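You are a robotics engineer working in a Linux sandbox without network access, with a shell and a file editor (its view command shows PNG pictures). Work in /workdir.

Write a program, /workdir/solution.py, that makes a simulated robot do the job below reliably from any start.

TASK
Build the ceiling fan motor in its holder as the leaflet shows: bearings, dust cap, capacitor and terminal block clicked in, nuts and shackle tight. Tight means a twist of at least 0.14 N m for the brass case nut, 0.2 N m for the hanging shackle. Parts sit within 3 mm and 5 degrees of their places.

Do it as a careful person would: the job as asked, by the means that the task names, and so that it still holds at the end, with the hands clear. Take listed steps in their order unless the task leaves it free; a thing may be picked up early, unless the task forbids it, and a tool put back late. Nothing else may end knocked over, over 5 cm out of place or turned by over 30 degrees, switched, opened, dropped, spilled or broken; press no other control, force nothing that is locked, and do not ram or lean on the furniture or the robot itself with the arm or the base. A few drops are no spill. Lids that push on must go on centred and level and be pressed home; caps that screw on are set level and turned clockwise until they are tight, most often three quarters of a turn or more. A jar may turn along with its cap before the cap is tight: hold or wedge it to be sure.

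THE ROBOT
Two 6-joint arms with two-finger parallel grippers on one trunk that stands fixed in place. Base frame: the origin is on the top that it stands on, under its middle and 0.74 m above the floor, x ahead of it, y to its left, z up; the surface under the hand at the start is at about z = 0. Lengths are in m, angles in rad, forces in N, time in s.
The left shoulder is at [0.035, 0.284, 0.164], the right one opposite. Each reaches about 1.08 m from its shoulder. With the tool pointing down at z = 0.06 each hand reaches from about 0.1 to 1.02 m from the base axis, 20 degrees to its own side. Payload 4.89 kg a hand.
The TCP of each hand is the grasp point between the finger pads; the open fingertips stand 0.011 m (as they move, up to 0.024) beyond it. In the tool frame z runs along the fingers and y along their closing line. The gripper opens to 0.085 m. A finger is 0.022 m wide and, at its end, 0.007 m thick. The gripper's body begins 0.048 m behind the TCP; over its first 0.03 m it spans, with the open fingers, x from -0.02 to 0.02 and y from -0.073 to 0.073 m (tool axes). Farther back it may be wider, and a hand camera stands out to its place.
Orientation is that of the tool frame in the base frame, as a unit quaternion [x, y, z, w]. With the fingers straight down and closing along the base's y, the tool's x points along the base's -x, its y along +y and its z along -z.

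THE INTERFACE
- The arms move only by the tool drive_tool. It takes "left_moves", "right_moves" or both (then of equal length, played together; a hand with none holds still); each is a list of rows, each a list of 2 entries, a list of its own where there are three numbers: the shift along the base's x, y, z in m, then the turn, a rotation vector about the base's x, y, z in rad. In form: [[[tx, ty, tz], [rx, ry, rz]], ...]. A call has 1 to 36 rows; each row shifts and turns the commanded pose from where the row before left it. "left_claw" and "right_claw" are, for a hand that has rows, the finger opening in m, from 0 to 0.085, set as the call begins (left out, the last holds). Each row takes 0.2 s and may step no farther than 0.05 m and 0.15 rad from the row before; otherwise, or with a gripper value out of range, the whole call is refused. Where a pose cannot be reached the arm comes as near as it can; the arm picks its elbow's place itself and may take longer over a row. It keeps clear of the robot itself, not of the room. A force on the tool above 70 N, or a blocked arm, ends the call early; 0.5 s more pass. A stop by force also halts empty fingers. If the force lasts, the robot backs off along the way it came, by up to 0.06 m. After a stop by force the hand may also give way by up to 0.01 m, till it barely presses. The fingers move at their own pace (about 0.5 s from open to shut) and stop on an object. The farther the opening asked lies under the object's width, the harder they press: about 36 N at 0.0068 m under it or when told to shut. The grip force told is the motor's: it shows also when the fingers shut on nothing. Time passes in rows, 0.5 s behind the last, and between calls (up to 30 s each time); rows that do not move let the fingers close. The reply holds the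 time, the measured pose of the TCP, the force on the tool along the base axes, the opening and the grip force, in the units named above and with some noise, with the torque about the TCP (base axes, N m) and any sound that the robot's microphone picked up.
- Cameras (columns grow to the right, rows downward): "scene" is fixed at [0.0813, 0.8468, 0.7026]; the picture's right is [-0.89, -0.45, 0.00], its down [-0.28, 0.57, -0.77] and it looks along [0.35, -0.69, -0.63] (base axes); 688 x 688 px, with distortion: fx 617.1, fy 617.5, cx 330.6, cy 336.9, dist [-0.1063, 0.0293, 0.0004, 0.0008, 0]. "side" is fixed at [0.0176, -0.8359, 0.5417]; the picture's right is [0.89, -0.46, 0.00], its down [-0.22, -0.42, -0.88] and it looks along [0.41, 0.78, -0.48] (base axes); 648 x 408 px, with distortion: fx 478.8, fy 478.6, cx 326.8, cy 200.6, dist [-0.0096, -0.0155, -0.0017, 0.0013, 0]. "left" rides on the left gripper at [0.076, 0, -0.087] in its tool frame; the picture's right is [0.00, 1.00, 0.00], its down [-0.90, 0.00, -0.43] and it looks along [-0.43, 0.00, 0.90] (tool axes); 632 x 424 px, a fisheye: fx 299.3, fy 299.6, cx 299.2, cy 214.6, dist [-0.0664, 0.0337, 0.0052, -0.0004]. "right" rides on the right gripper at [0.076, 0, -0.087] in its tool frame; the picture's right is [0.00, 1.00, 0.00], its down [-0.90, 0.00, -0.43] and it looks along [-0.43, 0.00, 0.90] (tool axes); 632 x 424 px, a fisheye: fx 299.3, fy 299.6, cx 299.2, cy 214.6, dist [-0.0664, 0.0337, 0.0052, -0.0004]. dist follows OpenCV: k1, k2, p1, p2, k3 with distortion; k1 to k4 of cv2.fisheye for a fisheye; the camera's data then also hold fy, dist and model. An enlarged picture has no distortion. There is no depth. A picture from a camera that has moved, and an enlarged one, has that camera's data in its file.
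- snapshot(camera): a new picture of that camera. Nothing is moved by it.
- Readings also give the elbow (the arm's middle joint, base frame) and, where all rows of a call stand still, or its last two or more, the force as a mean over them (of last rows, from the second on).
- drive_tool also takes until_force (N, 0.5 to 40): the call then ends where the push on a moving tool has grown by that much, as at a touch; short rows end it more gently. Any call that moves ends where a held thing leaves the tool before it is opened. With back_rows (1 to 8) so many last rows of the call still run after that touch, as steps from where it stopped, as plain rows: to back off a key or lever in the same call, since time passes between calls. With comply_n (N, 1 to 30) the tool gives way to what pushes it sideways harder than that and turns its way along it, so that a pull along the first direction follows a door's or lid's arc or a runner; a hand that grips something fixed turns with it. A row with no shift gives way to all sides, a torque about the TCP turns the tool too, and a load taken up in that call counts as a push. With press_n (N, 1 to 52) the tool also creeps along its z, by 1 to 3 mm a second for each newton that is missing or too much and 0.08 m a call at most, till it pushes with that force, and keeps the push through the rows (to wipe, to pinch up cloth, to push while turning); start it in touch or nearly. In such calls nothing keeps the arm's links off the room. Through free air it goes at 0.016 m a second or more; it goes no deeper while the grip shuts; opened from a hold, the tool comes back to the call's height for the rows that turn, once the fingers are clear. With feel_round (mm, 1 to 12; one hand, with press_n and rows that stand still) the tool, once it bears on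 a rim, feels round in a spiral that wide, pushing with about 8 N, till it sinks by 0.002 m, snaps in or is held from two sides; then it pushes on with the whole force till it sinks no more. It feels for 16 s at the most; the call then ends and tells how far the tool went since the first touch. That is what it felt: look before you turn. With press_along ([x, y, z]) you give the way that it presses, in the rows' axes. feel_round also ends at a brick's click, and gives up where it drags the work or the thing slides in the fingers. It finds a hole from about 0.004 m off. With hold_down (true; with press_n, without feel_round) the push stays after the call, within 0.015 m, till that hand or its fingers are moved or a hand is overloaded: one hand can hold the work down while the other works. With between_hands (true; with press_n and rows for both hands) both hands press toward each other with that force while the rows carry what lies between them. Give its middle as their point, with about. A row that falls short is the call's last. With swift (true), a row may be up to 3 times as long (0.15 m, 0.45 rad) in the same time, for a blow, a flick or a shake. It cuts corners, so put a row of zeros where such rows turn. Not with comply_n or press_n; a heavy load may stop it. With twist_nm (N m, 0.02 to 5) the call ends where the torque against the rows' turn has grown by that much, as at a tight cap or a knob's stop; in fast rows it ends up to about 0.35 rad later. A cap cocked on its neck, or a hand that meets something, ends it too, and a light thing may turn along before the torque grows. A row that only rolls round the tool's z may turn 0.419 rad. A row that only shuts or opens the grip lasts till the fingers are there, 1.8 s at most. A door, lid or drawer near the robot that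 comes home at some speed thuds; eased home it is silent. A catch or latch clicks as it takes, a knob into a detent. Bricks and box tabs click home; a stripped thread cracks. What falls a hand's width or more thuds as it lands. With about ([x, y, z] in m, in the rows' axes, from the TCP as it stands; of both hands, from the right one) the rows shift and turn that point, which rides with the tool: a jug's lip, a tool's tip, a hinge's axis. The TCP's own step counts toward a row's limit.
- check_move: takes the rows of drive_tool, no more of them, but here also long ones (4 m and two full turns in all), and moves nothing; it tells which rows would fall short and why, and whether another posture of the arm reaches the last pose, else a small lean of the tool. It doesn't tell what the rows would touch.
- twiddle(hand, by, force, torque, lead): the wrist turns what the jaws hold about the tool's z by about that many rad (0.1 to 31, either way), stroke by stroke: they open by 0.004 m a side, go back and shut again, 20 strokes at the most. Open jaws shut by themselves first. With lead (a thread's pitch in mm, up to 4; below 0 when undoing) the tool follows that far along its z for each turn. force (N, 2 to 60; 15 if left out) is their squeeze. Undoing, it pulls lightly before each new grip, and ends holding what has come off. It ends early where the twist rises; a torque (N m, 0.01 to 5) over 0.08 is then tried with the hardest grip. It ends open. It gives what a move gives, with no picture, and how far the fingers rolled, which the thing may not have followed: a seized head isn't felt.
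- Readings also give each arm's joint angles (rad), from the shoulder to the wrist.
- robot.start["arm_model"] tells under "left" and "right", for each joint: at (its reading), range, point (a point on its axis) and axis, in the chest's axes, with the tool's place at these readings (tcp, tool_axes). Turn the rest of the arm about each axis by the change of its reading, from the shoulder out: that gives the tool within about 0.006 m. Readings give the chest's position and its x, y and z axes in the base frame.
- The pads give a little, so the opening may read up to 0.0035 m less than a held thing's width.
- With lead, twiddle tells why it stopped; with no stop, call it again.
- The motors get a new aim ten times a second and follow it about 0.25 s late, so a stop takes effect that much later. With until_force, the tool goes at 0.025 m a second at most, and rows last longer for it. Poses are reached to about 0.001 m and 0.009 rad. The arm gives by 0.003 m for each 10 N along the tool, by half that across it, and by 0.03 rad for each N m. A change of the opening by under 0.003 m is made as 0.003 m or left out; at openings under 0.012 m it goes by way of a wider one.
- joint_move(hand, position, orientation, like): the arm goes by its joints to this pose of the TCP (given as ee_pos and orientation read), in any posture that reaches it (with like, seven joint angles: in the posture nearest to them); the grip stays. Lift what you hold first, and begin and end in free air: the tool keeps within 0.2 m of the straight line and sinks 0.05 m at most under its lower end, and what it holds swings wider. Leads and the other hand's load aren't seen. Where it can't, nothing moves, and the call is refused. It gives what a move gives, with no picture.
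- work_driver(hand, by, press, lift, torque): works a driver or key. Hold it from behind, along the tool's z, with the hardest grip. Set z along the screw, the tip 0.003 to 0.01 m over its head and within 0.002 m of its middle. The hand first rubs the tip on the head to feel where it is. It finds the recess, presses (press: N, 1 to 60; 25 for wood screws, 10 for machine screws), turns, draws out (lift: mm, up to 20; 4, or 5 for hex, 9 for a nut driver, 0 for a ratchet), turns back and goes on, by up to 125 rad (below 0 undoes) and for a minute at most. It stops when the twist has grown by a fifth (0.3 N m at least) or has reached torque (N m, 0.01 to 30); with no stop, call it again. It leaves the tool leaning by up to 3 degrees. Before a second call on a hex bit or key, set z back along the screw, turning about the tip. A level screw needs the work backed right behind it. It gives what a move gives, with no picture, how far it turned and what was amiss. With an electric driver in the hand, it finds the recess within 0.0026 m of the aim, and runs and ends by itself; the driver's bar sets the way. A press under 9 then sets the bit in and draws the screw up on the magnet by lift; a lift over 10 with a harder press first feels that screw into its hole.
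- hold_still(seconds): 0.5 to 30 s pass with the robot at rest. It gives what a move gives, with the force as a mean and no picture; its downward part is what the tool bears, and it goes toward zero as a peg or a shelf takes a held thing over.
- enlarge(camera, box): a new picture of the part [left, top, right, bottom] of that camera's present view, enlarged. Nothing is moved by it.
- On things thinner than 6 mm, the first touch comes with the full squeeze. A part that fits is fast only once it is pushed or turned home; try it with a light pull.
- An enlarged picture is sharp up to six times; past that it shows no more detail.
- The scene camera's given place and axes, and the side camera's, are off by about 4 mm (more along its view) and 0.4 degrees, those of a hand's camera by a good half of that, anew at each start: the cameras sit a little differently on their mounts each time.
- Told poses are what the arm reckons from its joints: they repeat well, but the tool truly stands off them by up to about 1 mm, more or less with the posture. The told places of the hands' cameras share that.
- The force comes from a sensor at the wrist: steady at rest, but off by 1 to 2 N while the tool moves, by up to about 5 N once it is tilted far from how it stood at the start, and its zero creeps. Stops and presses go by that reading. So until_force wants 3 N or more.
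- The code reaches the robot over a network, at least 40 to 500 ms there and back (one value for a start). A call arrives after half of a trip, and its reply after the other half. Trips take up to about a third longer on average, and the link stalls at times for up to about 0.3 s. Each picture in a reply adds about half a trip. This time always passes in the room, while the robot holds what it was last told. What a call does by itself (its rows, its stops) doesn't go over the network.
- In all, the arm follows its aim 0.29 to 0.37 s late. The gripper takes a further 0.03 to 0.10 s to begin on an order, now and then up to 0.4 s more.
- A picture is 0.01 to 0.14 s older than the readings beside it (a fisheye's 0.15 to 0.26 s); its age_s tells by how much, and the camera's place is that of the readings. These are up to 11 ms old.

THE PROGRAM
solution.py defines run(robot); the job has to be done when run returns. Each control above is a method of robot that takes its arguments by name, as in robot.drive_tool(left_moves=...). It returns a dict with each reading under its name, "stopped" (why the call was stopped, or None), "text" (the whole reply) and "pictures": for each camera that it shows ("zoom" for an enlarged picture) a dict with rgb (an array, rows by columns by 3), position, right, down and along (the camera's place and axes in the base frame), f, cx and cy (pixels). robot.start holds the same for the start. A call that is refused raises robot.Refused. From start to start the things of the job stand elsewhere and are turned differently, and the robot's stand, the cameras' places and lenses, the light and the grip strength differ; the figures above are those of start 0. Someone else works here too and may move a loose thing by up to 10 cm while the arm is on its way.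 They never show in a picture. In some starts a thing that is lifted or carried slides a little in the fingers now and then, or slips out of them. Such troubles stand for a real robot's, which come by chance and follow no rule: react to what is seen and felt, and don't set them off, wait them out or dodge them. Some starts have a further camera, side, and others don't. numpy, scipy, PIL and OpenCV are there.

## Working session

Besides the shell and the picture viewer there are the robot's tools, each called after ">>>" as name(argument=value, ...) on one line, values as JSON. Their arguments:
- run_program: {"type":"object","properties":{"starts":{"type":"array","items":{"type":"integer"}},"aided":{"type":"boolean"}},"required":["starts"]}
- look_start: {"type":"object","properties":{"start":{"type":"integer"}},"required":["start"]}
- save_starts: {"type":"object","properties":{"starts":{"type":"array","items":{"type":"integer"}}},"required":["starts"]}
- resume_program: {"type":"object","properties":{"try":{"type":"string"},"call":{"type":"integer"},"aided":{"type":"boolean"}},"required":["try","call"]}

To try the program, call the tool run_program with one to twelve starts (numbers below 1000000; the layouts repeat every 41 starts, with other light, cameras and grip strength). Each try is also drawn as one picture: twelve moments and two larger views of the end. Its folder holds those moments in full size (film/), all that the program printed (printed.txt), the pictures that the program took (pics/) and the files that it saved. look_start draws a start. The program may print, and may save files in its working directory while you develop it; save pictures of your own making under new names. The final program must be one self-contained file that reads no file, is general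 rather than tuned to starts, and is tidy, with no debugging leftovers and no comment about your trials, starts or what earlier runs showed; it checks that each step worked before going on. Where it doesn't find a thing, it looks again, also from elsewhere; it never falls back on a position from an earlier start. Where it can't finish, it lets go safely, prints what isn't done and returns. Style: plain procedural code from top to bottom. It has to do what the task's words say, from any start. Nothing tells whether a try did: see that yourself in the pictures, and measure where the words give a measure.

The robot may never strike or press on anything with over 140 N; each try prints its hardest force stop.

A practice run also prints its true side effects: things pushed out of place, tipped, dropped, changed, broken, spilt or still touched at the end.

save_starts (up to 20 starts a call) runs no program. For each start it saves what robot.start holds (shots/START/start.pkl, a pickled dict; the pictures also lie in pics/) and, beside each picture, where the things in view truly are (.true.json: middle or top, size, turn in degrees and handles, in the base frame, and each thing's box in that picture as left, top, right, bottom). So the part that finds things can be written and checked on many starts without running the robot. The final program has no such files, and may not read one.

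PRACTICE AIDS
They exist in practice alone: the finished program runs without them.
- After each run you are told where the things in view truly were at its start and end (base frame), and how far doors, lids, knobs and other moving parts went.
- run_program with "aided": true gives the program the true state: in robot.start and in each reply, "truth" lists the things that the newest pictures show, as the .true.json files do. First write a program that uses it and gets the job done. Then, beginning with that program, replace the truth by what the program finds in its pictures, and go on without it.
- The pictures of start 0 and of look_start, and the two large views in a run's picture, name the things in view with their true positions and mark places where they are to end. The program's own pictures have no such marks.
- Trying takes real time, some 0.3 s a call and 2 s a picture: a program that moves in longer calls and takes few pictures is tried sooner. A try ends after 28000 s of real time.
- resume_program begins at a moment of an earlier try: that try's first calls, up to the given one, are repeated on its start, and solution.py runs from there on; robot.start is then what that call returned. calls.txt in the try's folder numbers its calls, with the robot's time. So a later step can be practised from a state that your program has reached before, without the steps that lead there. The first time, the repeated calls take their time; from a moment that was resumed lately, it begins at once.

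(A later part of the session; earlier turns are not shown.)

>>> run_program(starts=[41,42,43,44,45,46,47,48,49,50,51,53], aided=true)

```text
start 41: the program ran to its end; ended at 1433 s after 487 calls; force stops 0; side effects: none; picture: runs/051_start41/film.png
truly, at the start (base frame, m): bright rotor ring middle [0.621, 0.421, 0.01], turned 5.0 degrees; rewound stator middle [0.441, -0.148, 0.082], turned -69.0 degrees; brass spacer middle [0.227, -0.244, 0.007], turned -83.0 degrees; small copper-brown cover middle [0.44, 0.23, 0.019], turned -90.0 degrees; case washer middle [0.438, -0.259, 0.021], turned -90.0 degrees; case washer middle [0.438, -0.305, 0.021], turned -90.0 degrees; case washer middle [0.438, -0.351, 0.021], turned -90.0 degrees; blue carrier plate middle [0.204, 0.397, 0.014], turned -13.0 degrees; black rubber sleeve middle [0.301, -0.342, 0.014], turned -51.0 degrees; copper-brown canopy middle [0.176, 0.147, 0.034], turned 104.0 degrees; red-sealed bearing middle [0.184, -0.294, 0.005], turned 33.0 degrees; brass case nut middle [0.214, 0.016, 0.01], turned 49.0 degrees; brass case nut middle [0.238, -0.057, 0.01], turned 30.0 degrees; brass case nut middle [0.23, -0.382, 0.01], turned 114.0 degrees; blue-sealed bearing middle [0.261, -0.148, 0.006], turned -2.0 degrees; steel dust cap middle [0.548, -0.386, 0.006], turned 168.0 degrees
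truly, at the end (base frame, m): bright rotor ring middle [0.365, 0.03, 0.044], turned -76.0 degrees; rewound stator middle [0.365, 0.03, 0.099], turned 70.0 degrees; brass spacer middle [0.365, 0.03, 0.067], turned -118.0 degrees; small copper-brown cover middle [0.366, 0.03, 0.063], turned 150.0 degrees; case washer middle [0.328, 0.093, 0.05], turned -13.0 degrees; case washer middle [0.439, 0.03, 0.05], turned 180.0 degrees; case washer middle [0.39, 0.06, 0.067], turned -17.0 degrees; blue carrier plate middle [0.204, 0.397, 0.014], turned -13.0 degrees; black rubber sleeve middle [0.301, -0.342, 0.014], turned -51.0 degrees; copper-brown canopy middle [0.176, 0.147, 0.034], turned 104.0 degrees; red-sealed bearing middle [0.365, 0.03, 0.026], turned 109.0 degrees; brass case nut middle [0.214, 0.016, 0.01], turned 49.0 degrees; brass case nut middle [0.238, -0.057, 0.01], turned 30.0 degrees; brass case nut middle [0.23, -0.382, 0.01], turned 114.0 degrees; blue-sealed bearing middle [0.261, -0.148, 0.006], turned -2.0 degrees; steel dust cap middle [0.548, -0.386, 0.006], turned 168.0 degrees

start 42: the program ran to its end; ended at 1185 s after 528 calls; force stops 0; side effects: none; picture: runs/051_start42/film.png
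truly, at the start (base frame, m): bright rotor ring middle [0.311, 0.355, 0.01], turned 80.0 degrees; rewound stator middle [0.46, -0.209, 0.082], turned -96.0 degrees; brass spacer middle [0.339, -0.334, 0.01], turned 85.0 degrees; small copper-brown cover middle [0.417, 0.178, 0.019], turned -93.0 degrees; case washer middle [0.427, -0.308, 0.021], turned -89.0 degrees; case washer middle [0.428, -0.354, 0.021], turned -89.0 degrees; case washer middle [0.428, -0.4, 0.021], turned -89.0 degrees; blue carrier plate middle [0.138, -0.017, 0.014], turned 60.0 degrees; black rubber sleeve middle [0.556, -0.421, 0.014], turned 17.0 degrees; copper-brown canopy middle [0.252, 0.205, 0.034], turned 52.0 degrees; red-sealed bearing middle [0.28, -0.309, 0.005], turned 6.0 degrees; brass case nut middle [0.552, -0.324, 0.01], turned -178.0 degrees; brass case nut middle [0.379, -0.471, 0.01], turned -30.0 degrees; brass case nut middle [0.229, -0.309, 0.01], turned 137.0 degrees; blue-sealed bearing middle [0.168, -0.118, 0.006], turned -73.0 degrees; steel dust cap middle [0.487, -0.489, 0.006], turned -68.0 degrees
truly, at the end (base frame, m): bright rotor ring middle [0.364, -0.021, 0.044], turned -24.0 degrees; rewound stator middle [0.364, -0.02, 0.099], turned -101.0 degrees; brass spacer middle [0.364, -0.021, 0.067], turned 178.0 degrees; small copper-brown cover middle [0.365, -0.021, 0.063], turned 151.0 degrees; case washer middle [0.438, -0.02, 0.05], turned -67.0 degrees; case washer middle [0.327, 0.043, 0.05], turned -64.0 degrees; case washer middle [0.453, -0.247, 0.017], turned -80.0 degrees; blue carrier plate middle [0.138, -0.017, 0.014], turned 60.0 degrees; black rubber sleeve middle [0.556, -0.421, 0.014], turned 17.0 degrees; copper-brown canopy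 middle [0.252, 0.205, 0.034], turned 52.0 degrees; red-sealed bearing middle [0.364, -0.02, 0.026], turned 36.0 degrees; brass case nut middle [0.552, -0.324, 0.01], turned -178.0 degrees; brass case nut middle [0.379, -0.471, 0.01], turned -30.0 degrees; brass case nut middle [0.229, -0.309, 0.01], turned 137.0 degrees; blue-sealed bearing middle [0.168, -0.118, 0.006], turned -73.0 degrees; steel dust cap middle [0.487, -0.489, 0.006], turned -68.0 degrees

start 43: the program ran to its end; ended at 1096 s after 512 calls; force stops 0; side effects: none; picture: runs/051_start43/film.png
truly, at the start (base frame, m): bright rotor ring middle [0.592, 0.391, 0.01], turned 19.0 degrees; rewound stator middle [0.395, -0.197, 0.082], turned -91.0 degrees; brass spacer middle [0.151, -0.223, 0.01], turned -53.0 degrees; small copper-brown cover middle [0.401, 0.198, 0.019], turned -103.0 degrees; case washer middle [0.435, -0.295, 0.021], turned -90.0 degrees; case washer middle [0.435, -0.341, 0.021], turned -90.0 degrees; case washer middle [0.435, -0.387, 0.021], turned -90.0 degrees; blue carrier plate middle [0.444, 0.365, 0.014], turned -161.0 degrees; black rubber sleeve middle [0.567, -0.337, 0.014], turned -31.0 degrees; copper-brown canopy middle [0.15, 0.023, 0.034], turned -16.0 degrees; red-sealed bearing middle [0.484, 0.022, 0.005], turned -47.0 degrees; brass case nut middle [0.112, -0.17, 0.01], turned -14.0 degrees; brass case nut middle [0.244, -0.052, 0.01], turned 119.0 degrees; brass case nut middle [0.313, -0.272, 0.01], turned -32.0 degrees; blue-sealed bearing middle [0.157, -0.143, 0.006], turned 17.0 degrees; steel dust cap middle [0.118, -0.25, 0.006], turned -179.0 degrees
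truly, at the end (base frame, m): bright rotor ring middle [0.365, -0.02, 0.044], turned 36.0 degrees; rewound stator middle [0.365, -0.02, 0.099], turned -26.0 degrees; brass spacer middle [0.365, -0.02, 0.067], turned 84.0 degrees; small copper-brown cover middle [0.365, -0.02, 0.063], turned -91.0 degrees; case washer middle [0.439, -0.02, 0.05], turned -141.0 degrees; case washer middle [0.394, -0.18, 0.017], turned -93.0 degrees; case washer middle [0.329, 0.044, 0.05], turned 131.0 degrees; blue carrier plate middle [0.444, 0.365, 0.014], turned -161.0 degrees; black rubber sleeve middle [0.567, -0.337, 0.014], turned -31.0 degrees; copper-brown canopy middle [0.15, 0.023, 0.034], turned -16.0 degrees; red-sealed bearing middle [0.365, -0.02, 0.026], turned -10.0 degrees; brass case nut middle [0.112, -0.17, 0.01], turned -14.0 degrees; brass case nut middle [0.244, -0.052, 0.01], turned 119.0 degrees; brass case nut middle [0.313, -0.272, 0.01], turned -32.0 degrees; blue-sealed bearing middle [0.157, -0.143, 0.006], turned 17.0 degrees; steel dust cap middle [0.118, -0.25, 0.006], turned -179.0 degrees

start 44: the program ran to its end; ended at 1007 s after 417 calls; force stops 0; side effects: none; picture: runs/051_start44/film.png
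truly, at the start (base frame, m): bright rotor ring middle [0.564, 0.387, 0.01], turned 50.0 degrees; rewound stator middle [0.436, -0.203, 0.082], turned -107.0 degrees; brass spacer middle [0.234, -0.273, 0.007], turned 39.0 degrees; small copper-brown cover middle [0.425, 0.176, 0.019], turned -94.0 degrees; case washer middle [0.404, -0.345, 0.021], turned -68.0 degrees; case washer middle [0.421, -0.388, 0.021], turned -68.0 degrees; case washer middle [0.439, -0.43, 0.021], turned -68.0 degrees; blue carrier plate middle [0.31, 0.378, 0.014], turned 90.0 degrees; black rubber sleeve middle [0.574, -0.282, 0.014], turned 176.0 degrees; copper-brown canopy middle [0.114, 0.095, 0.034], turned 40.0 degrees; red-sealed bearing middle [0.314, -0.153, 0.005], turned -13.0 degrees; brass case nut middle [0.24, -0.161, 0.01], turned 173.0 degrees; brass case nut middle [0.335, -0.206, 0.01], turned 156.0 degrees; brass case nut middle [0.399, -0.479, 0.022], turned -83.0 degrees; blue-sealed bearing middle [0.267, -0.305, 0.006], turned 126.0 degrees; steel dust cap middle [0.216, -0.06, 0.006], turned -51.0 degrees
truly, at the end (base frame, m): bright rotor ring middle [0.365, -0.021, 0.044], turned 94.0 degrees; rewound stator middle [0.365, -0.021, 0.099], turned 19.0 degrees; brass spacer middle [0.365, -0.021, 0.067], turned 106.0 degrees; small copper-brown cover middle [0.365, -0.021, 0.063], turned -90.0 degrees; case washer middle [0.329, -0.084, 0.05], turned 9.0 degrees; case washer middle [0.328, 0.043, 0.05], turned -127.0 degrees; case washer middle [0.438, -0.02, 0.05], turned 73.0 degrees; blue carrier plate middle [0.31, 0.378, 0.014], turned 90.0 degrees; black rubber sleeve middle [0.574, -0.282, 0.014], turned 176.0 degrees; copper-brown canopy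 middle [0.114, 0.095, 0.034], turned 40.0 degrees; red-sealed bearing middle [0.365, -0.02, 0.026], turned 136.0 degrees; brass case nut middle [0.24, -0.161, 0.01], turned 173.0 degrees; brass case nut middle [0.335, -0.206, 0.01], turned 156.0 degrees; brass case nut middle [0.402, -0.479, 0.022], turned 6.0 degrees; blue-sealed bearing middle [0.267, -0.305, 0.006], turned 126.0 degrees; steel dust cap middle [0.216, -0.06, 0.006], turned -51.0 degrees

start 45: the program ran to its end; ended at 1297 s after 557 calls; force stops 0; side effects: none; picture: runs/051_start45/film.png
truly, at the start (base frame, m): bright rotor ring middle [0.533, 0.332, 0.01], turned 109.0 degrees; rewound stator middle [0.407, -0.244, 0.082], turned -78.0 degrees; brass spacer middle [0.213, -0.484, 0.007], turned 25.0 degrees; small copper-brown cover middle [0.383, 0.138, 0.019], turned -89.0 degrees; case washer middle [0.375, -0.347, 0.021], turned -90.0 degrees; case washer middle [0.374, -0.393, 0.021], turned -90.0 degrees; case washer middle [0.374, -0.439, 0.021], turned -90.0 degrees; blue carrier plate middle [0.245, 0.229, 0.014], turned 88.0 degrees; black rubber sleeve middle [0.213, -0.353, 0.014], turned 167.0 degrees; copper-brown canopy middle [0.143, 0.087, 0.034], turned -116.0 degrees; red-sealed bearing middle [0.437, -0.076, 0.005], turned 63.0 degrees; brass case nut middle [0.404, -0.508, 0.01], turned -173.0 degrees; brass case nut middle [0.284, -0.264, 0.01], turned 165.0 degrees; brass case nut middle [0.487, -0.438, 0.01], turned -125.0 degrees; blue-sealed bearing middle [0.265, -0.379, 0.006], turned 54.0 degrees; steel dust cap middle [0.184, -0.077, 0.006], turned -179.0 degrees
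truly, at the end (base frame, m): bright rotor ring middle [0.315, -0.07, 0.044], turned 178.0 degrees; rewound stator middle [0.315, -0.07, 0.099], turned -41.0 degrees; brass spacer middle [0.315, -0.07, 0.067], turned 50.0 degrees; small copper-brown cover middle [0.316, -0.07, 0.063], turned 150.0 degrees; case washer middle [0.279, -0.006, 0.05], turned -127.0 degrees; case washer middle [0.387, -0.209, 0.017], turned -76.0 degrees; case washer middle [0.388, -0.07, 0.05], turned -3.0 degrees; blue carrier plate middle [0.245, 0.229, 0.014], turned 88.0 degrees; black rubber sleeve middle [0.213, -0.353, 0.014], turned 167.0 degrees; copper-brown canopy middle [0.143, 0.087, 0.034], turned -116.0 degrees; red-sealed bearing middle [0.315, -0.07, 0.026], turned 83.0 degrees; brass case nut middle [0.404, -0.508, 0.01], turned -173.0 degrees; brass case nut middle [0.284, -0.264, 0.01], turned 165.0 degrees; brass case nut middle [0.487, -0.438, 0.01], turned -125.0 degrees; blue-sealed bearing middle [0.265, -0.379, 0.006], turned 54.0 degrees; steel dust cap middle [0.184, -0.077, 0.006], turned -179.0 degrees

start 46: the program ran to its end; ended at 1144 s after 485 calls; force stops 0; side effects: none; picture: runs/051_start46/film.png
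truly, at the start (base frame, m): bright rotor ring middle [0.588, 0.284, 0.01], turned -86.0 degrees; rewound stator middle [0.167, -0.17, 0.078], turned 51.0 degrees; brass spacer middle [0.511, -0.494, 0.019], turned -15.0 degrees; small copper-brown cover middle [0.397, 0.121, 0.019], turned -92.0 degrees; case washer middle [0.464, -0.403, 0.021], turned -97.0 degrees; case washer middle [0.459, -0.449, 0.021], turned -97.0 degrees; case washer middle [0.454, -0.495, 0.021], turned -97.0 degrees; blue carrier plate middle [0.243, 0.17, 0.014], turned -60.0 degrees; black rubber sleeve middle [0.515, -0.562, 0.014], turned 108.0 degrees; copper-brown canopy middle [0.168, 0.039, 0.034], turned -7.0 degrees; red-sealed bearing middle [0.328, -0.297, 0.005], turned 105.0 degrees; brass case nut middle [0.25, -0.406, 0.01], turned 52.0 degrees; brass case nut middle [0.276, -0.293, 0.01], turned -178.0 degrees; brass case nut middle [0.576, -0.479, 0.01], turned -152.0 degrees; blue-sealed bearing middle [0.192, -0.514, 0.006], turned 44.0 degrees; steel dust cap middle [0.331, -0.409, 0.006], turned -66.0 degrees
truly, at the end (base frame, m): bright rotor ring middle [0.364, -0.119, 0.044], turned 129.0 degrees; rewound stator middle [0.365, -0.12, 0.099], turned 41.0 degrees; brass spacer middle [0.365, -0.12, 0.067], turned 162.0 degrees; small copper-brown cover middle [0.364, -0.12, 0.063], turned -90.0 degrees; case washer middle [0.438, -0.119, 0.05], turned -113.0 degrees; case washer middle [0.415, -0.289, 0.017], turned -6.0 degrees; case washer middle [0.329, -0.056, 0.05], turned -50.0 degrees; blue carrier plate middle [0.243, 0.17, 0.014], turned -60.0 degrees; black rubber sleeve middle [0.515, -0.562, 0.014], turned 108.0 degrees; copper-brown canopy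 middle [0.168, 0.039, 0.034], turned -7.0 degrees; red-sealed bearing middle [0.365, -0.12, 0.026], turned -138.0 degrees; brass case nut middle [0.25, -0.406, 0.01], turned 52.0 degrees; brass case nut middle [0.276, -0.293, 0.01], turned -178.0 degrees; brass case nut middle [0.576, -0.479, 0.01], turned -152.0 degrees; blue-sealed bearing middle [0.192, -0.514, 0.006], turned 44.0 degrees; steel dust cap middle [0.331, -0.409, 0.006], turned -66.0 degrees

start 47: the program ran to its end; ended at 1133 s after 450 calls; force stops 0; side effects: none; picture: runs/051_start47/film.png
truly, at the start (base frame, m): bright rotor ring middle [0.444, 0.241, 0.01], turned -177.0 degrees; rewound stator middle [0.402, -0.279, 0.082], turned -83.0 degrees; brass spacer middle [0.356, -0.584, 0.007], turned 108.0 degrees; small copper-brown cover middle [0.39, 0.08, 0.019], turned -90.0 degrees; case washer middle [0.35, -0.423, 0.021], turned -93.0 degrees; case washer middle [0.348, -0.469, 0.021], turned -93.0 degrees; case washer middle [0.345, -0.515, 0.021], turned -93.0 degrees; blue carrier plate middle [0.281, 0.263, 0.014], turned -82.0 degrees; black rubber sleeve middle [0.207, -0.388, 0.014], turned 153.0 degrees; copper-brown canopy middle [0.142, 0.07, 0.034], turned 79.0 degrees; red-sealed bearing middle [0.226, -0.244, 0.005], turned -8.0 degrees; brass case nut middle [0.198, -0.161, 0.01], turned -8.0 degrees; brass case nut middle [0.322, -0.342, 0.01], turned -58.0 degrees; brass case nut middle [0.279, -0.359, 0.01], turned -87.0 degrees; blue-sealed bearing middle [0.104, -0.026, 0.006], turned -45.0 degrees; steel dust cap middle [0.12, -0.239, 0.006], turned 129.0 degrees
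truly, at the end (base frame, m): bright rotor ring middle [0.315, -0.119, 0.044], turned -95.0 degrees; rewound stator middle [0.315, -0.12, 0.099], turned -42.0 degrees; brass spacer middle [0.315, -0.12, 0.067], turned 176.0 degrees; small copper-brown cover middle [0.315, -0.119, 0.063], turned -90.0 degrees; case washer middle [0.278, -0.056, 0.05], turned -52.0 degrees; case washer middle [0.375, -0.159, 0.05], turned 160.0 degrees; case washer middle [0.389, -0.12, 0.05], turned -72.0 degrees; blue carrier plate middle [0.281, 0.263, 0.014], turned -82.0 degrees; black rubber sleeve middle [0.207, -0.388, 0.014], turned 153.0 degrees; copper-brown canopy middle [0.142, 0.07, 0.034], turned 79.0 degrees; red-sealed bearing middle [0.315, -0.12, 0.026], turned -9.0 degrees; brass case nut middle [0.198, -0.161, 0.01], turned -8.0 degrees; brass case nut middle [0.322, -0.342, 0.01], turned -58.0 degrees; brass case nut middle [0.279, -0.359, 0.01], turned -87.0 degrees; blue-sealed bearing middle [0.104, -0.026, 0.006], turned -45.0 degrees; steel dust cap middle [0.12, -0.239, 0.006], turned 129.0 degrees

start 48: the program ran to its end; ended at 1016 s after 421 calls; force stops 0; side effects: none; picture: runs/051_start48/film.png
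truly, at the start (base frame, m): bright rotor ring middle [0.538, 0.366, 0.01], turned 84.0 degrees; rewound stator middle [0.16, -0.062, 0.078], turned -77.0 degrees; brass spacer middle [0.172, -0.169, 0.011], turned -8.0 degrees; small copper-brown cover middle [0.44, 0.18, 0.019], turned -90.0 degrees; case washer middle [0.432, -0.308, 0.021], turned -87.0 degrees; case washer middle [0.435, -0.354, 0.021], turned -87.0 degrees; case washer middle [0.437, -0.4, 0.021], turned -87.0 degrees; blue carrier plate middle [0.392, 0.349, 0.014], turned 169.0 degrees; black rubber sleeve middle [0.529, -0.297, 0.014], turned -132.0 degrees; copper-brown canopy middle [0.176, 0.073, 0.034], turned 29.0 degrees; red-sealed bearing middle [0.197, -0.16, 0.005], turned -54.0 degrees; brass case nut middle [0.374, -0.422, 0.022], turned 169.0 degrees; brass case nut middle [0.362, -0.166, 0.01], turned -65.0 degrees; brass case nut middle [0.584, -0.35, 0.014], turned -154.0 degrees; blue-sealed bearing middle [0.619, -0.333, 0.006], turned 14.0 degrees; steel dust cap middle [0.151, -0.294, 0.006], turned -19.0 degrees
truly, at the end (base frame, m): bright rotor ring middle [0.365, -0.021, 0.044], turned -56.0 degrees; rewound stator middle [0.365, -0.021, 0.099], turned -30.0 degrees; brass spacer middle [0.365, -0.021, 0.067], turned -57.0 degrees; small copper-brown cover middle [0.366, -0.021, 0.063], turned -90.0 degrees; case washer middle [0.438, -0.021, 0.05], turned -90.0 degrees; case washer middle [0.383, -0.163, 0.001], turned -1.0 degrees; case washer middle [0.329, 0.043, 0.05], turned 159.0 degrees; blue carrier plate middle [0.392, 0.349, 0.014], turned 169.0 degrees; black rubber sleeve middle [0.529, -0.297, 0.014], turned -132.0 degrees; copper-brown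 canopy middle [0.176, 0.073, 0.034], turned 29.0 degrees; red-sealed bearing middle [0.365, -0.021, 0.026], turned -72.0 degrees; brass case nut middle [0.374, -0.42, 0.022], turned 81.0 degrees; brass case nut middle [0.363, -0.164, 0.01], turned 24.0 degrees; brass case nut middle [0.584, -0.35, 0.014], turned -154.0 degrees; blue-sealed bearing middle [0.619, -0.333, 0.006], turned 14.0 degrees; steel dust cap middle [0.151, -0.294, 0.006], turned -19.0 degrees

start 49: the program ran to its end; ended at 1049 s after 480 calls; force stops 0; side effects: none; picture: runs/051_start49/film.png
truly, at the start (base frame, m): bright rotor ring middle [0.42, 0.26, 0.01], turned 85.0 degrees; rewound stator middle [0.44, -0.299, 0.082], turned -84.0 degrees; brass spacer middle [0.243, -0.432, 0.007], turned 81.0 degrees; small copper-brown cover middle [0.419, 0.087, 0.019], turned -98.0 degrees; case washer middle [0.434, -0.407, 0.021], turned -88.0 degrees; case washer middle [0.435, -0.453, 0.021], turned -88.0 degrees; case washer middle [0.437, -0.499, 0.021], turned -88.0 degrees; blue carrier plate middle [0.241, 0.164, 0.014], turned -105.0 degrees; black rubber sleeve middle [0.183, -0.376, 0.026], turned -85.0 degrees; copper-brown canopy middle [0.193, 0.022, 0.034], turned 139.0 degrees; red-sealed bearing middle [0.181, -0.173, 0.005], turned -40.0 degrees; brass case nut middle [0.482, -0.212, 0.01], turned -7.0 degrees; brass case nut middle [0.216, -0.092, 0.014], turned -11.0 degrees; brass case nut middle [0.225, -0.246, 0.01], turned -167.0 degrees; blue-sealed bearing middle [0.193, -0.081, 0.006], turned 57.0 degrees; steel dust cap middle [0.182, -0.396, 0.006], turned -106.0 degrees
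truly, at the end (base frame, m): bright rotor ring middle [0.365, -0.12, 0.044], turned 138.0 degrees; rewound stator middle [0.365, -0.12, 0.099], turned -4.0 degrees; brass spacer middle [0.365, -0.12, 0.067], turned 34.0 degrees; small copper-brown cover middle [0.365, -0.12, 0.063], turned 150.0 degrees; case washer middle [0.437, -0.385, 0.018], turned -85.0 degrees; case washer middle [0.328, -0.057, 0.05], turned 106.0 degrees; case washer middle [0.438, -0.12, 0.05], turned 175.0 degrees; blue carrier plate middle [0.241, 0.164, 0.014], turned -105.0 degrees; black rubber sleeve middle [0.183, -0.376, 0.026], turned -85.0 degrees; copper-brown canopy middle [0.193, 0.022, 0.034], turned 139.0 degrees; red-sealed bearing middle [0.365, -0.12, 0.026], turned 22.0 degrees; brass case nut middle [0.482, -0.212, 0.01], turned -7.0 degrees; brass case nut middle [0.216, -0.092, 0.014], turned -11.0 degrees; brass case nut middle [0.225, -0.246, 0.01], turned -167.0 degrees; blue-sealed bearing middle [0.193, -0.081, 0.006], turned 57.0 degrees; steel dust cap middle [0.182, -0.396, 0.006], turned -106.0 degrees

start 50: the program ran to its end; ended at 1193 s after 497 calls; force stops 0; side effects: none; picture: runs/051_start50/film.png
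truly, at the start (base frame, m): bright rotor ring middle [0.551, 0.431, 0.01], turned 164.0 degrees; rewound stator middle [0.408, -0.129, 0.082], turned -87.0 degrees; brass spacer middle [0.419, -0.044, 0.007], turned -77.0 degrees; small copper-brown cover middle [0.39, 0.23, 0.019], turned -90.0 degrees; case washer middle [0.388, -0.246, 0.021], turned -90.0 degrees; case washer middle [0.388, -0.292, 0.021], turned -90.0 degrees; case washer middle [0.388, -0.338, 0.021], turned -90.0 degrees; blue carrier plate middle [0.341, 0.406, 0.014], turned -100.0 degrees; black rubber sleeve middle [0.296, -0.25, 0.009], turned 99.0 degrees; copper-brown canopy middle [0.23, 0.273, 0.034], turned 92.0 degrees; red-sealed bearing middle [0.11, -0.001, 0.005], turned 149.0 degrees; brass case nut middle [0.561, -0.244, 0.01], turned 34.0 degrees; brass case nut middle [0.415, -0.403, 0.01], turned 92.0 degrees; brass case nut middle [0.216, -0.371, 0.01], turned 55.0 degrees; blue-sealed bearing middle [0.516, -0.271, 0.006], turned 136.0 degrees; steel dust cap middle [0.103, -0.072, 0.006], turned -28.0 degrees
truly, at the end (base frame, m): bright rotor ring middle [0.314, 0.03, 0.044], turned -141.0 degrees; rewound stator middle [0.315, 0.03, 0.099], turned -40.0 degrees; brass spacer middle [0.315, 0.03, 0.067], turned 126.0 degrees; small copper-brown cover middle [0.315, 0.03, 0.063], turned 30.0 degrees; case washer middle [0.388, 0.03, 0.05], turned -173.0 degrees; case washer middle [0.341, 0.009, 0.068], turned -85.0 degrees; case washer middle [0.278, 0.093, 0.05], turned 129.0 degrees; blue carrier plate middle [0.341, 0.406, 0.014], turned -100.0 degrees; black rubber sleeve middle [0.296, -0.25, 0.009], turned 99.0 degrees; copper-brown canopy middle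 [0.23, 0.273, 0.034], turned 92.0 degrees; red-sealed bearing middle [0.315, 0.03, 0.026], turned -134.0 degrees; brass case nut middle [0.561, -0.244, 0.01], turned 34.0 degrees; brass case nut middle [0.415, -0.403, 0.01], turned 92.0 degrees; brass case nut middle [0.216, -0.371, 0.01], turned 55.0 degrees; blue-sealed bearing middle [0.516, -0.271, 0.006], turned 136.0 degrees; steel dust cap middle [0.103, -0.072, 0.006], turned -28.0 degrees

start 51: the program ran to its end; ended at 699 s after 272 calls; force stops 0; side effects: none; picture: runs/051_start51/film.png
truly, at the start (base frame, m): bright rotor ring middle [0.545, 0.374, 0.01], turned 106.0 degrees; rewound stator middle [0.383, -0.182, 0.082], turned -85.0 degrees; brass spacer middle [0.194, -0.153, 0.007], turned 0.0 degrees; small copper-brown cover middle [0.355, 0.215, 0.019], turned -95.0 degrees; case washer middle [0.374, -0.307, 0.021], turned -92.0 degrees; case washer middle [0.373, -0.353, 0.021], turned -92.0 degrees; case washer middle [0.371, -0.399, 0.021], turned -92.0 degrees; blue carrier plate middle [0.155, 0.188, 0.014], turned 12.0 degrees; black rubber sleeve middle [0.196, -0.187, 0.014], turned -88.0 degrees; copper-brown canopy middle [0.148, -0.03, 0.034], turned -58.0 degrees; red-sealed bearing middle [0.374, -0.494, 0.005], turned 126.0 degrees; brass case nut middle [0.144, -0.148, 0.022], turned 40.0 degrees; brass case nut middle [0.453, -0.361, 0.01], turned -25.0 degrees; brass case nut middle [0.286, -0.25, 0.01], turned 125.0 degrees; blue-sealed bearing middle [0.568, -0.282, 0.006], turned -151.0 degrees; steel dust cap middle [0.127, -0.154, 0.006], turned -139.0 degrees
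truly, at the end (base frame, m): bright rotor ring middle [0.311, -0.025, 0.05], turned 51.0 degrees; rewound stator middle [0.383, -0.182, 0.082], turned -85.0 degrees; brass spacer middle [0.194, -0.153, 0.007], turned 0.0 degrees; small copper-brown cover middle [0.355, 0.215, 0.019], turned -95.0 degrees; case washer middle [0.374, -0.307, 0.021], turned -92.0 degrees; case washer middle [0.373, -0.353, 0.021], turned -92.0 degrees; case washer middle [0.371, -0.399, 0.021], turned -92.0 degrees; blue carrier plate middle [0.155, 0.188, 0.014], turned 12.0 degrees; black rubber sleeve middle [0.196, -0.187, 0.014], turned -88.0 degrees; copper-brown canopy middle [0.148, -0.03, 0.034], turned -58.0 degrees; red-sealed bearing middle [0.314, -0.021, 0.026], turned -168.0 degrees; brass case nut middle [0.144, -0.148, 0.022], turned 40.0 degrees; brass case nut middle [0.453, -0.361, 0.01], turned -25.0 degrees; brass case nut middle [0.286, -0.25, 0.01], turned 125.0 degrees; blue-sealed bearing middle [0.568, -0.282, 0.006], turned -151.0 degrees; steel dust cap middle [0.127, -0.154, 0.006], turned -139.0 degrees

start 53: the program ran to its end; ended at 1098 s after 438 calls; force stops 0; side effects: none; picture: runs/051_start53/film.png
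truly, at the start (base frame, m): bright rotor ring middle [0.615, 0.301, 0.01], turned 158.0 degrees; rewound stator middle [0.463, -0.197, 0.082], turned -89.0 degrees; brass spacer middle [0.452, -0.465, 0.007], turned -14.0 degrees; small copper-brown cover middle [0.425, 0.207, 0.019], turned -81.0 degrees; case washer middle [0.438, -0.309, 0.021], turned -90.0 degrees; case washer middle [0.438, -0.355, 0.021], turned -90.0 degrees; case washer middle [0.438, -0.401, 0.021], turned -90.0 degrees; blue carrier plate middle [0.324, 0.384, 0.014], turned 93.0 degrees; black rubber sleeve middle [0.288, -0.371, 0.014], turned 154.0 degrees; copper-brown canopy middle [0.141, 0.116, 0.034], turned 39.0 degrees; red-sealed bearing middle [0.096, -0.297, 0.005], turned -27.0 degrees; brass case nut middle [0.279, -0.235, 0.01], turned 47.0 degrees; brass case nut middle [0.34, -0.177, 0.01], turned -65.0 degrees; brass case nut middle [0.37, -0.343, 0.022], turned -171.0 degrees; blue-sealed bearing middle [0.168, -0.09, 0.006], turned 180.0 degrees; steel dust cap middle [0.6, -0.333, 0.006], turned 88.0 degrees
truly, at the end (base frame, m): bright rotor ring middle [0.365, -0.021, 0.044], turned -142.0 degrees; rewound stator middle [0.365, -0.02, 0.099], turned 75.0 degrees; brass spacer middle [0.365, -0.02, 0.067], turned 133.0 degrees; small copper-brown cover middle [0.365, -0.021, 0.063], turned -90.0 degrees; case washer middle [0.524, -0.015, 0.001], turned -6.0 degrees; case washer middle [0.328, 0.044, 0.05], turned 110.0 degrees; case washer middle [0.438, -0.02, 0.05], turned -168.0 degrees; blue carrier plate middle [0.324, 0.384, 0.014], turned 93.0 degrees; black rubber sleeve middle [0.288, -0.371, 0.014], turned 154.0 degrees; copper-brown canopy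 middle [0.141, 0.116, 0.034], turned 39.0 degrees; red-sealed bearing middle [0.365, -0.02, 0.026], turned -35.0 degrees; brass case nut middle [0.279, -0.235, 0.01], turned 47.0 degrees; brass case nut middle [0.34, -0.177, 0.01], turned -65.0 degrees; brass case nut middle [0.369, -0.34, 0.022], turned 101.0 degrees; blue-sealed bearing middle [0.168, -0.09, 0.006], turned 180.0 degrees; steel dust cap middle [0.6, -0.333, 0.006], turned 88.0 degrees
```

```bash
cd /workdir; echo "--- 51"; grep -v -E "things|press pose" runs/051_start51/log.txt | cut -c1-210 | sed -n '/checkpoint red$/,$p;/checkpoint red /,$p' | uniq | head -60
```

```text
--- 51
[85 222s] == checkpoint red real 273s cpu 23s
[90 235s] inspect rotor ring -> rotor ring p031 0.86 [543.7, 374.3, 10.0] moved 0.4 tilt 0.0 true-est [1.3, -0.3, -0.0]
[90 235s] located rotor ring 31 0.86 [543.7, 374.3, 10.0] 0.0
[90 235s] plan ['left', 0, 0] 1.24 45.0
[94 246s] sight case p033 0.77 [-0.0, 0.2, 0.0] [0.0, 0.0, 0.1]
[96 253s] hover rotor ring p035 [0.79 0.8 ] here [0.2, 0.1, 0.3] [-0.2, -0.4, 0.1] best [0.2, 0.1, 0.3]
[98 259s] gripped [-0.1, -0.2, 0.4] width 11.9 12.4 29.2 [-1.6 -0.6  1.3]
[99 260s]    drive_tool {} -> ['stopped in row 5 (left hand): the held thing left the tool; the commanded pose is now the measured one'] [490.8, 375.0, 78.3] F [0.2, 0.3, -0.6] M [-0.04, 0.02, 0.0] w 0.0
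[99 260s] TROUBLE the rotor ring has left the fingers
[104 274s] found near rotor ring 0.9 [537.9, 372.3, 9.7]
[104 274s] == checkpoint recovered real 316s cpu 25s
[108 281s] inspect rotor ring -> rotor ring p037 0.84 [537.7, 372.8, 10.0] moved 0.6 tilt 0.0 true-est [1.3, -0.8, -0.0]
[108 281s] located rotor ring 37 0.84 [537.7, 372.8, 10.0] 0.0
[108 281s] plan ['left', 1, 0] 1.24 -45.0
[112 290s] sight case p039 0.78 [-0.1, -0.2, -0.0] [-0.0, 0.0, -0.1]
[114 297s] hover rotor ring p041 [0.82 0.82] here [0.2, 0.1, 0.2] [0.3, -0.2, -0.0] best [0.2, 0.1, 0.2]
[116 303s] gripped [0.4, 0.1, 0.2] width 11.9 12.4 28.6 [0.1 0.1 0.3]
[118 311s]    drive_tool {} -> ['stopped in row 27 (left hand): the held thing left the tool; the commanded pose is now the measured one'] [277.8, -58.5, 101.1] F [0.8, 0.0, -0.2] M [-0.02, 0.11, 0.04] w 0.0
[118 311s] TROUBLE the left hand stopped on its way: stopped in row 27 (left hand): the held thing left the tool; the commanded pose is now the measured one
[119 313s] == checkpoint recovered real 349s cpu 26s
[123 319s] sight rotor ring p042 0.6 [-4.1, -4.2, 2.4] [-0.1, 0.6, 0.0]
[123 319s]     true-est [0.8, -1.2, 3.6]
[123 319s] second look gone
[127 325s] inspect rotor ring -> rotor ring p044 0.45 [310.6, -24.6, 41.0] moved 5.5 tilt 0.0 true-est [0.4, -0.4, 9.0]
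[127 325s] located rotor ring 44 0.45 [310.6, -24.6, 41.0] 0.0
[127 325s] TROUBLE the fingers have no room at the rotor ring
[127 325s] == checkpoint recovered real 365s cpu 30s
[180 462s] GAVE UP rotor ring the rotor ring cannot be found
[270 692s] GAVE UP stator the stator cannot be found
[270 692s] unfitted ['rotor ring', 'stator', 'spacer', 'cover', 'washer', 'washer', 'washer', 'nut', 'nut', 'nut', 'blue bearing', 'dust cap', 'carrier plate', 'terminal block', 'capacitor', 'sleeve', 'canopy',
[272 699s] END
```

```bash
cd /workdir && for s in 41 42 43 44 45 46 47 48 49 50 53; do echo "--- $s"; sed -n '/checkpoint cover /,$p' runs/051_start$s/log.txt | grep -E "DROPPED|TROUBLE|corner|GAVE|BUG|FATAL|found near|found again|checkpoint washer |move " | sed 's/^\[[0-9]* \([0-9]*\)s\]/\1/; s/== checkpoint washer.*/OK/; s/TROUBLE the washer has left the fingers/lost/; s/TROUBLE /!/; s/ at [0-9]* of [0-9]*//; s/ case .*//; s/washer //; s/\.[0-9]\([],]\)/\1/g' | cut -d' ' -f2- | cut -c1-70 | tr '\n' ';' | cut -c1-1250; echo; done
```

```text
--- 41
DROPPED ('washer', 0) [466, -72, 104];!the right hand stopped on its way: a held thing left the tool;found near 0.91 [466, -76, 0];move ['right', 1, 45] 2.54 [438, -258, 19];corner 45 0.001 down -1.9;!the fingers missed the washer;move ['right', 1, 45] 3.48 [438, -258, 19];corner 45 0.001 down -2.0;!the fingers missed the washer;OK;DROPPED ('washer', 1) [350, 70, 222];!the right hand stopped on its way: a held thing left the tool;move ['right', 0, 30] 3.66 [438, -351, 20];corner 30 0.0005 down -1.5;OK;found again 0.42 [481, -250, 22];found again 0.42 [260, -151, 12];found again 0.42 [481, -250, 22];found again 0.26 [534, -374, 13];found again 0.37 [262, -145, 12];found again 0.35 [260, -146, 12];found again 0.25 [449, 114, 11];found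 again 0.28 [722, 474, 1];found again 0.35 [258, -149, 12];found again 0.35 [260, -146, 12];found near 0.41 [481, -251, 21];found again 0.49 [524, -238, 1];found again 0.41 [478, -254, 22];found again 0.34 [259, -150, 12];found again 0.27 [261, -148, 11];found again 0.49 [524, -238, 1];found again 0.45 [480, -249, 21];found again 0.25 [554, -370, 13];found again 0.25 [448, 113, 11];found again 0.33 [141, -505, 1];found again 0.36 [261, -146, 12];found again 0.36 [262, -145, 12];found again 0.3 [723, 476

--- 42
DROPPED ('washer', 0) [438, -277, 89];!the right hand stopped on its way: a held thing left the tool;found near 0.83 [438, -285, 19];move ['right', 1, 45] 3.46 [427, -307, 19];corner 45 0.0005 down -2.3;lost;found near 0.84 [440, -287, 19];move ['right', 1, 45] 3.13 [427, -307, 19];corner 45 0.0005 down -2.0;OK;DROPPED ('washer', 1) [450, -214, 229];!the right hand stopped on its way: a held thing left the tool;found near 0.46 [488, -470, 13];found near 0.42 [467, -305, 21];OK;found again 0.37 [472, -302, 22];found again 0.46 [470, -298, 21];found again 0.33 [169, -120, 12];found again 0.28 [169, -112, 12];found again 0.44 [471, -299, 21];found again 0.33 [171, -117, 12];found again 0.28 [486, -471, 13];found again 0.55 [103, -197, 1];found again 0.29 [722, 426, 1];found again 0.26 [491, -502, 13];found near 0.39 [470, -300, 22];found again 0.45 [469, -298, 21];found again 0.38 [470, -304, 21];found again 0.35 [171, -118, 12];found again 0.37 [169, -118, 12];found again 0.32 [724, 427, 1];found again 0.46 [469, -298, 21];found again 0.32 [170, -117, 12];found again 0.25 [282, -104, 10];found again 0.29 [467, -485, 13];found again 0.27 [486, -471, 13];found again 0.25 [449, 65, 11];found again 0.28 [487, -471, 13];GAVE UP the washe

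--- 43
DROPPED ('washer', 0) [464, -146, 103];!the right hand stopped on its way: a held thing left the tool;found near 0.86 [461, -159, 0];move ['right', 1, 45] 2.47 [435, -295, 20];corner 45 0.0005 down -1.7;lost;found near 0.87 [463, -161, 0];move ['right', 1, 45] 2.62 [435, -295, 20];corner 45 0.0 down -2.0;OK;DROPPED ('washer', 1) [435, -383, 166];!the right hand stopped on its way: a held thing left the tool;found near 0.88 [434, -386, 20];OK;DROPPED ('washer', 2) [385, -167, 99];!the right hand stopped on its way: a held thing left the tool;found near 0.45 [472, -284, 22];found near 0.42 [476, -287, 23];found again 0.41 [477, -285, 23];found again 0.4 [477, -291, 23];found again 0.33 [120, -266, 13];found again 0.36 [159, -144, 12];found again 0.31 [158, -143, 12];found again 0.42 [477, -285, 23];found again 0.33 [158, -141, 12];found again 0.3 [540, -353, 1];found again 0.26 [139, -554, 1];found again 0.26 [280, -104, 11];found again 0.3 [541, 190, 1];found near 0.43 [605, -391, 1];found near 0.39 [476, -292, 23];found again 0.46 [604, -391, 1];found again 0.43 [477, -285, 23];found again 0.33 [119, -266, 13];found again 0.36 [159, -143, 12];found again 0.36 [158, -143, 12];found again 0.47 [604, -391, 1];found again 0.42 [477, -

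--- 44
DROPPED ('washer', 0) [488, -167, 105];!the right hand stopped on its way: a held thing left the tool;found near 0.9 [487, -170, 0];move ['right', 1, 30] 3.86 [438, -429, 20];corner 30 -0.0004 down -2.0;!the fingers missed the washer;move ['right', 1, 45] 4.05 [438, -429, 20];corner 45 0.001 down -1.7;OK;DROPPED ('washer', 1) [434, -335, 224];!the right hand stopped on its way: a held thing left the tool;found near 0.88 [429, -359, 11];move ['right', 1, 55] 2.1 [421, -387, 20];corner 55 0.0005 down -1.0;!the fingers missed the washer;move ['right', 1, 55] 2.5 [421, -387, 20];corner 55 0.0 down -1.9;OK;DROPPED ('washer', 2) [403, -310, 101];!the right hand stopped on its way: a held thing left the tool;found near 0.88 [412, -316, 11];move ['right', 1, 55] 1.8 [420, -387, 20];corner 55 0.001 down -1.1;!the right hand stopped on its way: stopped in row 3 (right hand): the;found near 0.87 [359, -262, 0];move ['right', 1, 55] 1.2 [420, -387, 20];corner 55 0.0 down -1.6;OK;

--- 45
DROPPED ('washer', 0) [396, -86, 106];!the right hand stopped on its way: a held thing left the tool;found near 0.92 [432, -81, 0];move ['right', 1, 30] 4.49 [373, -347, 20];corner 30 0.0 down -1.9;!the fingers missed the washer;move ['right', 1, 30] 5.48 [373, -347, 20];corner 30 0.0005 down -2.3;!the fingers missed the washer;OK;DROPPED ('washer', 1) [378, -176, 229];!the right hand stopped on its way: a held thing left the tool;found near 0.45 [413, -338, 22];found near 0.43 [413, -340, 23];found near 0.4 [413, -340, 23];move ['right', 1, 30] 4.7 [373, -439, 20];corner 30 0.0 down -2.0;!the fingers missed the washer;move ['right', 1, 10] 5.59 [373, -439, 20];corner 10 0.0005 down -2.0;!the fingers missed the washer;move ['right', 1, 10] 6.59 [373, -439, 20];corner 10 0.0005 down -2.0;!the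 fingers missed the washer;move ['right', 1, 10] 7.59 [373, -439, 20];corner 10 0.001 down -2.0;OK;found near 0.41 [413, -340, 23];found again 0.48 [415, -338, 22];found again 0.42 [417, -345, 22];found again 0.33 [264, -379, 11];found again 0.28 [262, -377, 12];found again 0.27 [230, -155, 11];found again 0.29 [672, 374, 1];found again 0.47 [414, -338, 23];found again 0.35 [263, -381, 12];found again 0.26 [184, -61, 13];found again 0.29 [139, 

--- 46
DROPPED ('washer', 0) [477, -250, 96];!the right hand stopped on its way: a held thing left the tool;found near 0.92 [491, -213, 0];move ['right', 1, 55] 1.49 [464, -404, 19];corner 55 0.001 down -1.8;OK;move ['right', 1, 55] 1.32 [464, -404, 19];corner 55 0.0 down -4.8;DROPPED ('washer', 1) [450, -485, 153];!the right hand stopped on its way: a held thing left the tool;found near 0.91 [451, -494, 20];OK;DROPPED ('washer', 2) [406, -280, 161];!the right hand stopped on its way: a held thing left the tool;found near 0.46 [502, -400, 21];found near 0.42 [506, -401, 21];found near 0.42 [504, -400, 22];found near 0.42 [504, -400, 22];found again 0.45 [505, -399, 21];found again 0.47 [349, -411, 13];found again 0.34 [194, -515, 12];found again 0.26 [315, -401, 13];found again 0.25 [283, -36, 11];found again 0.38 [505, -406, 22];found again 0.3 [193, -514, 12];found again 0.27 [719, -337, 1];found again 0.26 [501, -435, 23];found again 0.31 [140, -655, 1];found again 0.27 [317, -397, 13];found again 0.29 [723, 324, 1];found near 0.43 [505, -401, 21];found near 0.42 [504, -401, 22];found again 0.46 [505, -399, 21];found again 0.39 [507, -405, 22];found again 0.34 [193, -515, 12];found again 0.26 [315, -399, 13];found again 0.25 [284, -36

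--- 47
DROPPED ('washer', 0) [384, -466, 93];!the right hand stopped on its way: a held thing left the tool;found near 0.92 [372, -481, 12];move ['right', 1, 55] 1.63 [345, -515, 20];corner 55 0.0005 down -2.3;lost;found near 0.8 [370, -478, 12];move ['right', 1, 55] 2.72 [345, -515, 20];corner 55 0.0 down -2.3;OK;DROPPED ('washer', 1) [334, -126, 224];!the right hand stopped on its way: a held thing left the tool;OK;found again 0.34 [104, -28, 12];found again 0.48 [392, -415, 23];found again 0.46 [235, -43, 11];found again 0.39 [395, -421, 23];found again 0.25 [138, -240, 13];found again 0.35 [106, -26, 12];found again 0.34 [107, -26, 12];found again 0.38 [113, -21, 12];found again 0.32 [150, -655, 1];found again 0.28 [672, 326, 1];found near 0.41 [392, -418, 23];found again 0.5 [392, -415, 23];found again 0.42 [395, -421, 22];found again 0.36 [105, -27, 12];found again 0.41 [395, -421, 22];found again 0.26 [390, -457, 23];found again 0.34 [107, -27, 12];found again 0.37 [106, -26, 12];found again 0.71 [114, -24, 12];found again 0.25 [131, -226, 13];GAVE UP the washer cannot be found;

--- 48
DROPPED ('washer', 0) [448, -263, 91];!the right hand stopped on its way: a held thing left the tool;found near 0.9 [435, -261, 0];move ['right', 1, 45] 2.5 [432, -307, 19];corner 45 0.0 down -1.7;OK;DROPPED ('washer', 1) [448, -181, 228];!the right hand stopped on its way: a held thing left the tool;found near 0.43 [470, -296, 21];found near 0.86 [452, -204, 17];move ['right', 1, 55] 1.83 [436, -399, 20];corner 55 0.0 down -1.8;OK;DROPPED ('washer', 2) [376, -154, 160];!the right hand stopped on its way: a held thing left the tool;found near 0.9 [385, -164, 0];move ['right', 1, 10] 6.46 [434, -353, 20];!the fingers met something at the washer;move ['right', 1, 10] 7.29 [434, -353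, 20];corner 10 -0.0004 down -1.8;!the fingers missed the washer;move ['right', 1, 45] 3.56 [434, -353, 20];corner 45 0.0005 down -2.1;lost;found near 0.92 [383, -160, 0];move ['right', 1, 10] 8.2 [434, -353, 20];corner 10 0.001 down -2.0;!the fingers missed the washer;GAVE UP the fingers missed the washer;

--- 49
DROPPED ('washer', 0) [446, -378, 89];!the right hand stopped on its way: a held thing left the tool;found near 0.42 [474, -397, 22];OK;DROPPED ('washer', 1) [448, -336, 221];!the right hand stopped on its way: a held thing left the tool;found near 0.93 [445, -361, 0];move ['right', 1, 45] 3.6 [433, -406, 20];corner 45 0.001 down -2.3;!the fingers missed the washer;move ['right', 1, 45] 2.91 [434, -452, 20];corner 45 0.0 down -2.2;!the fingers missed the washer;move ['right', 1, 45] 4.36 [434, -452, 20];corner 45 -0.0004 down -2.0;OK;found near 0.42 [474, -397, 22];found again 0.48 [474, -395, 21];found again 0.41 [475, -399, 21];found again 0.28 [169, -387, 13];found again 0.34 [196, -386, 13];found again 0.32 [192, -80, 11];found again 0.28 [722, 324, 1];found again 0.48 [473, -395, 21];found again 0.39 [436, -383, 21];found again 0.34 [196, -386, 13];found again 0.28 [140, -655, 1];found again 0.27 [478, -430, 23];found again 0.32 [191, -81, 12];found again 0.25 [204, -77, 12];found again 0.27 [282, -35, 11];found again 0.27 [168, -387, 13];found again 0.25 [170, -408, 13];found near 0.41 [474, -397, 22];found again 0.47 [474, -395, 21];found again 0.39 [473, -403, 22];found again 0.27 [169, -387, 13];found again 0.32 [196, -38

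--- 50
DROPPED ('washer', 0) [407, -28, 106];!the right hand stopped on its way: a held thing left the tool;found near 0.92 [404, -25, 10];move ['right', 1, 55] 2.05 [387, -245, 19];corner 55 0.0005 down -0.0;OK;DROPPED ('washer', 1) [321, 40, 227];!the right hand stopped on its way: a held thing left the tool;found near 0.27 [229, -53, 11];OK;found again 0.27 [112, -59, 13];found again 0.87 [375, -286, 21];found again 0.45 [430, -236, 21];found again 0.48 [233, 106, 11];found again 0.3 [672, 474, 1];found again 0.41 [431, -237, 22];found again 0.26 [110, -86, 13];found again 0.32 [512, -269, 12];found again 0.31 [672, 476, 1];found again 0.29 [137, -505, 1];found again 0.26 [511, -270, 12];found near 0.4 [426, -237, 22];found again 0.43 [431, -236, 22];found again 0.41 [429, -242, 21];found again 0.26 [112, -85, 13];found again 0.27 [229, -53, 11];found again 0.27 [670, 476, 1];found again 0.42 [431, -236, 22];found again 0.26 [112, -85, 13];found again 0.28 [138, -505, 1];found again 0.39 [517, -270, 12];found again 0.28 [514, -269, 11];found again 0.25 [114, -61, 13];found again 0.26 [100, -54, 13];found again 0.28 [512, -271, 12];GAVE UP the washer cannot be found;

--- 53
move shackle ['right', 0, -40] 1.87 [575, -425, 0];DROPPED ('washer', 0) [441, -390, 85];!the right hand stopped on its way: a held thing left the tool;found near 0.89 [438, -397, 20];OK;DROPPED ('washer', 1) [366, -6, 223];!the right hand stopped on its way: a held thing left the tool;found near 0.86 [475, -90, 0];move ['right', 1, 10] 5.62 [437, -308, 19];corner 10 0.0005 down -1.6;!the fingers missed the washer;move ['right', 1, 30] 5.63 [437, -400, 20];corner 30 0.001 down 0.3;!the fingers missed the washer;OK;move ['right', 1, 10] 6.6 [437, -400, 20];!the has been moved;found near 0.89 [497, 8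, 0];move ['right', 1, 30] 4.9 [437, -400, 20];corner 30 0.0 down -1.4;!the fingers missed the washer;move ['left', 0, 30] 5.04 [437, -400, 20];corner 30 0.001 down -2.2;!the fingers missed the washer;move ['right', 1, 30] 4.48 [437, -400, 20];corner 30 0.0 down -1.7;DROPPED ('washer', 2) [511, -32, 159];!the right hand stopped on its way: a held thing left the tool;found near 0.78 [522, -15, 0];!the fingers have no room at the washer;GAVE UP the fingers have no room at the washer;
```

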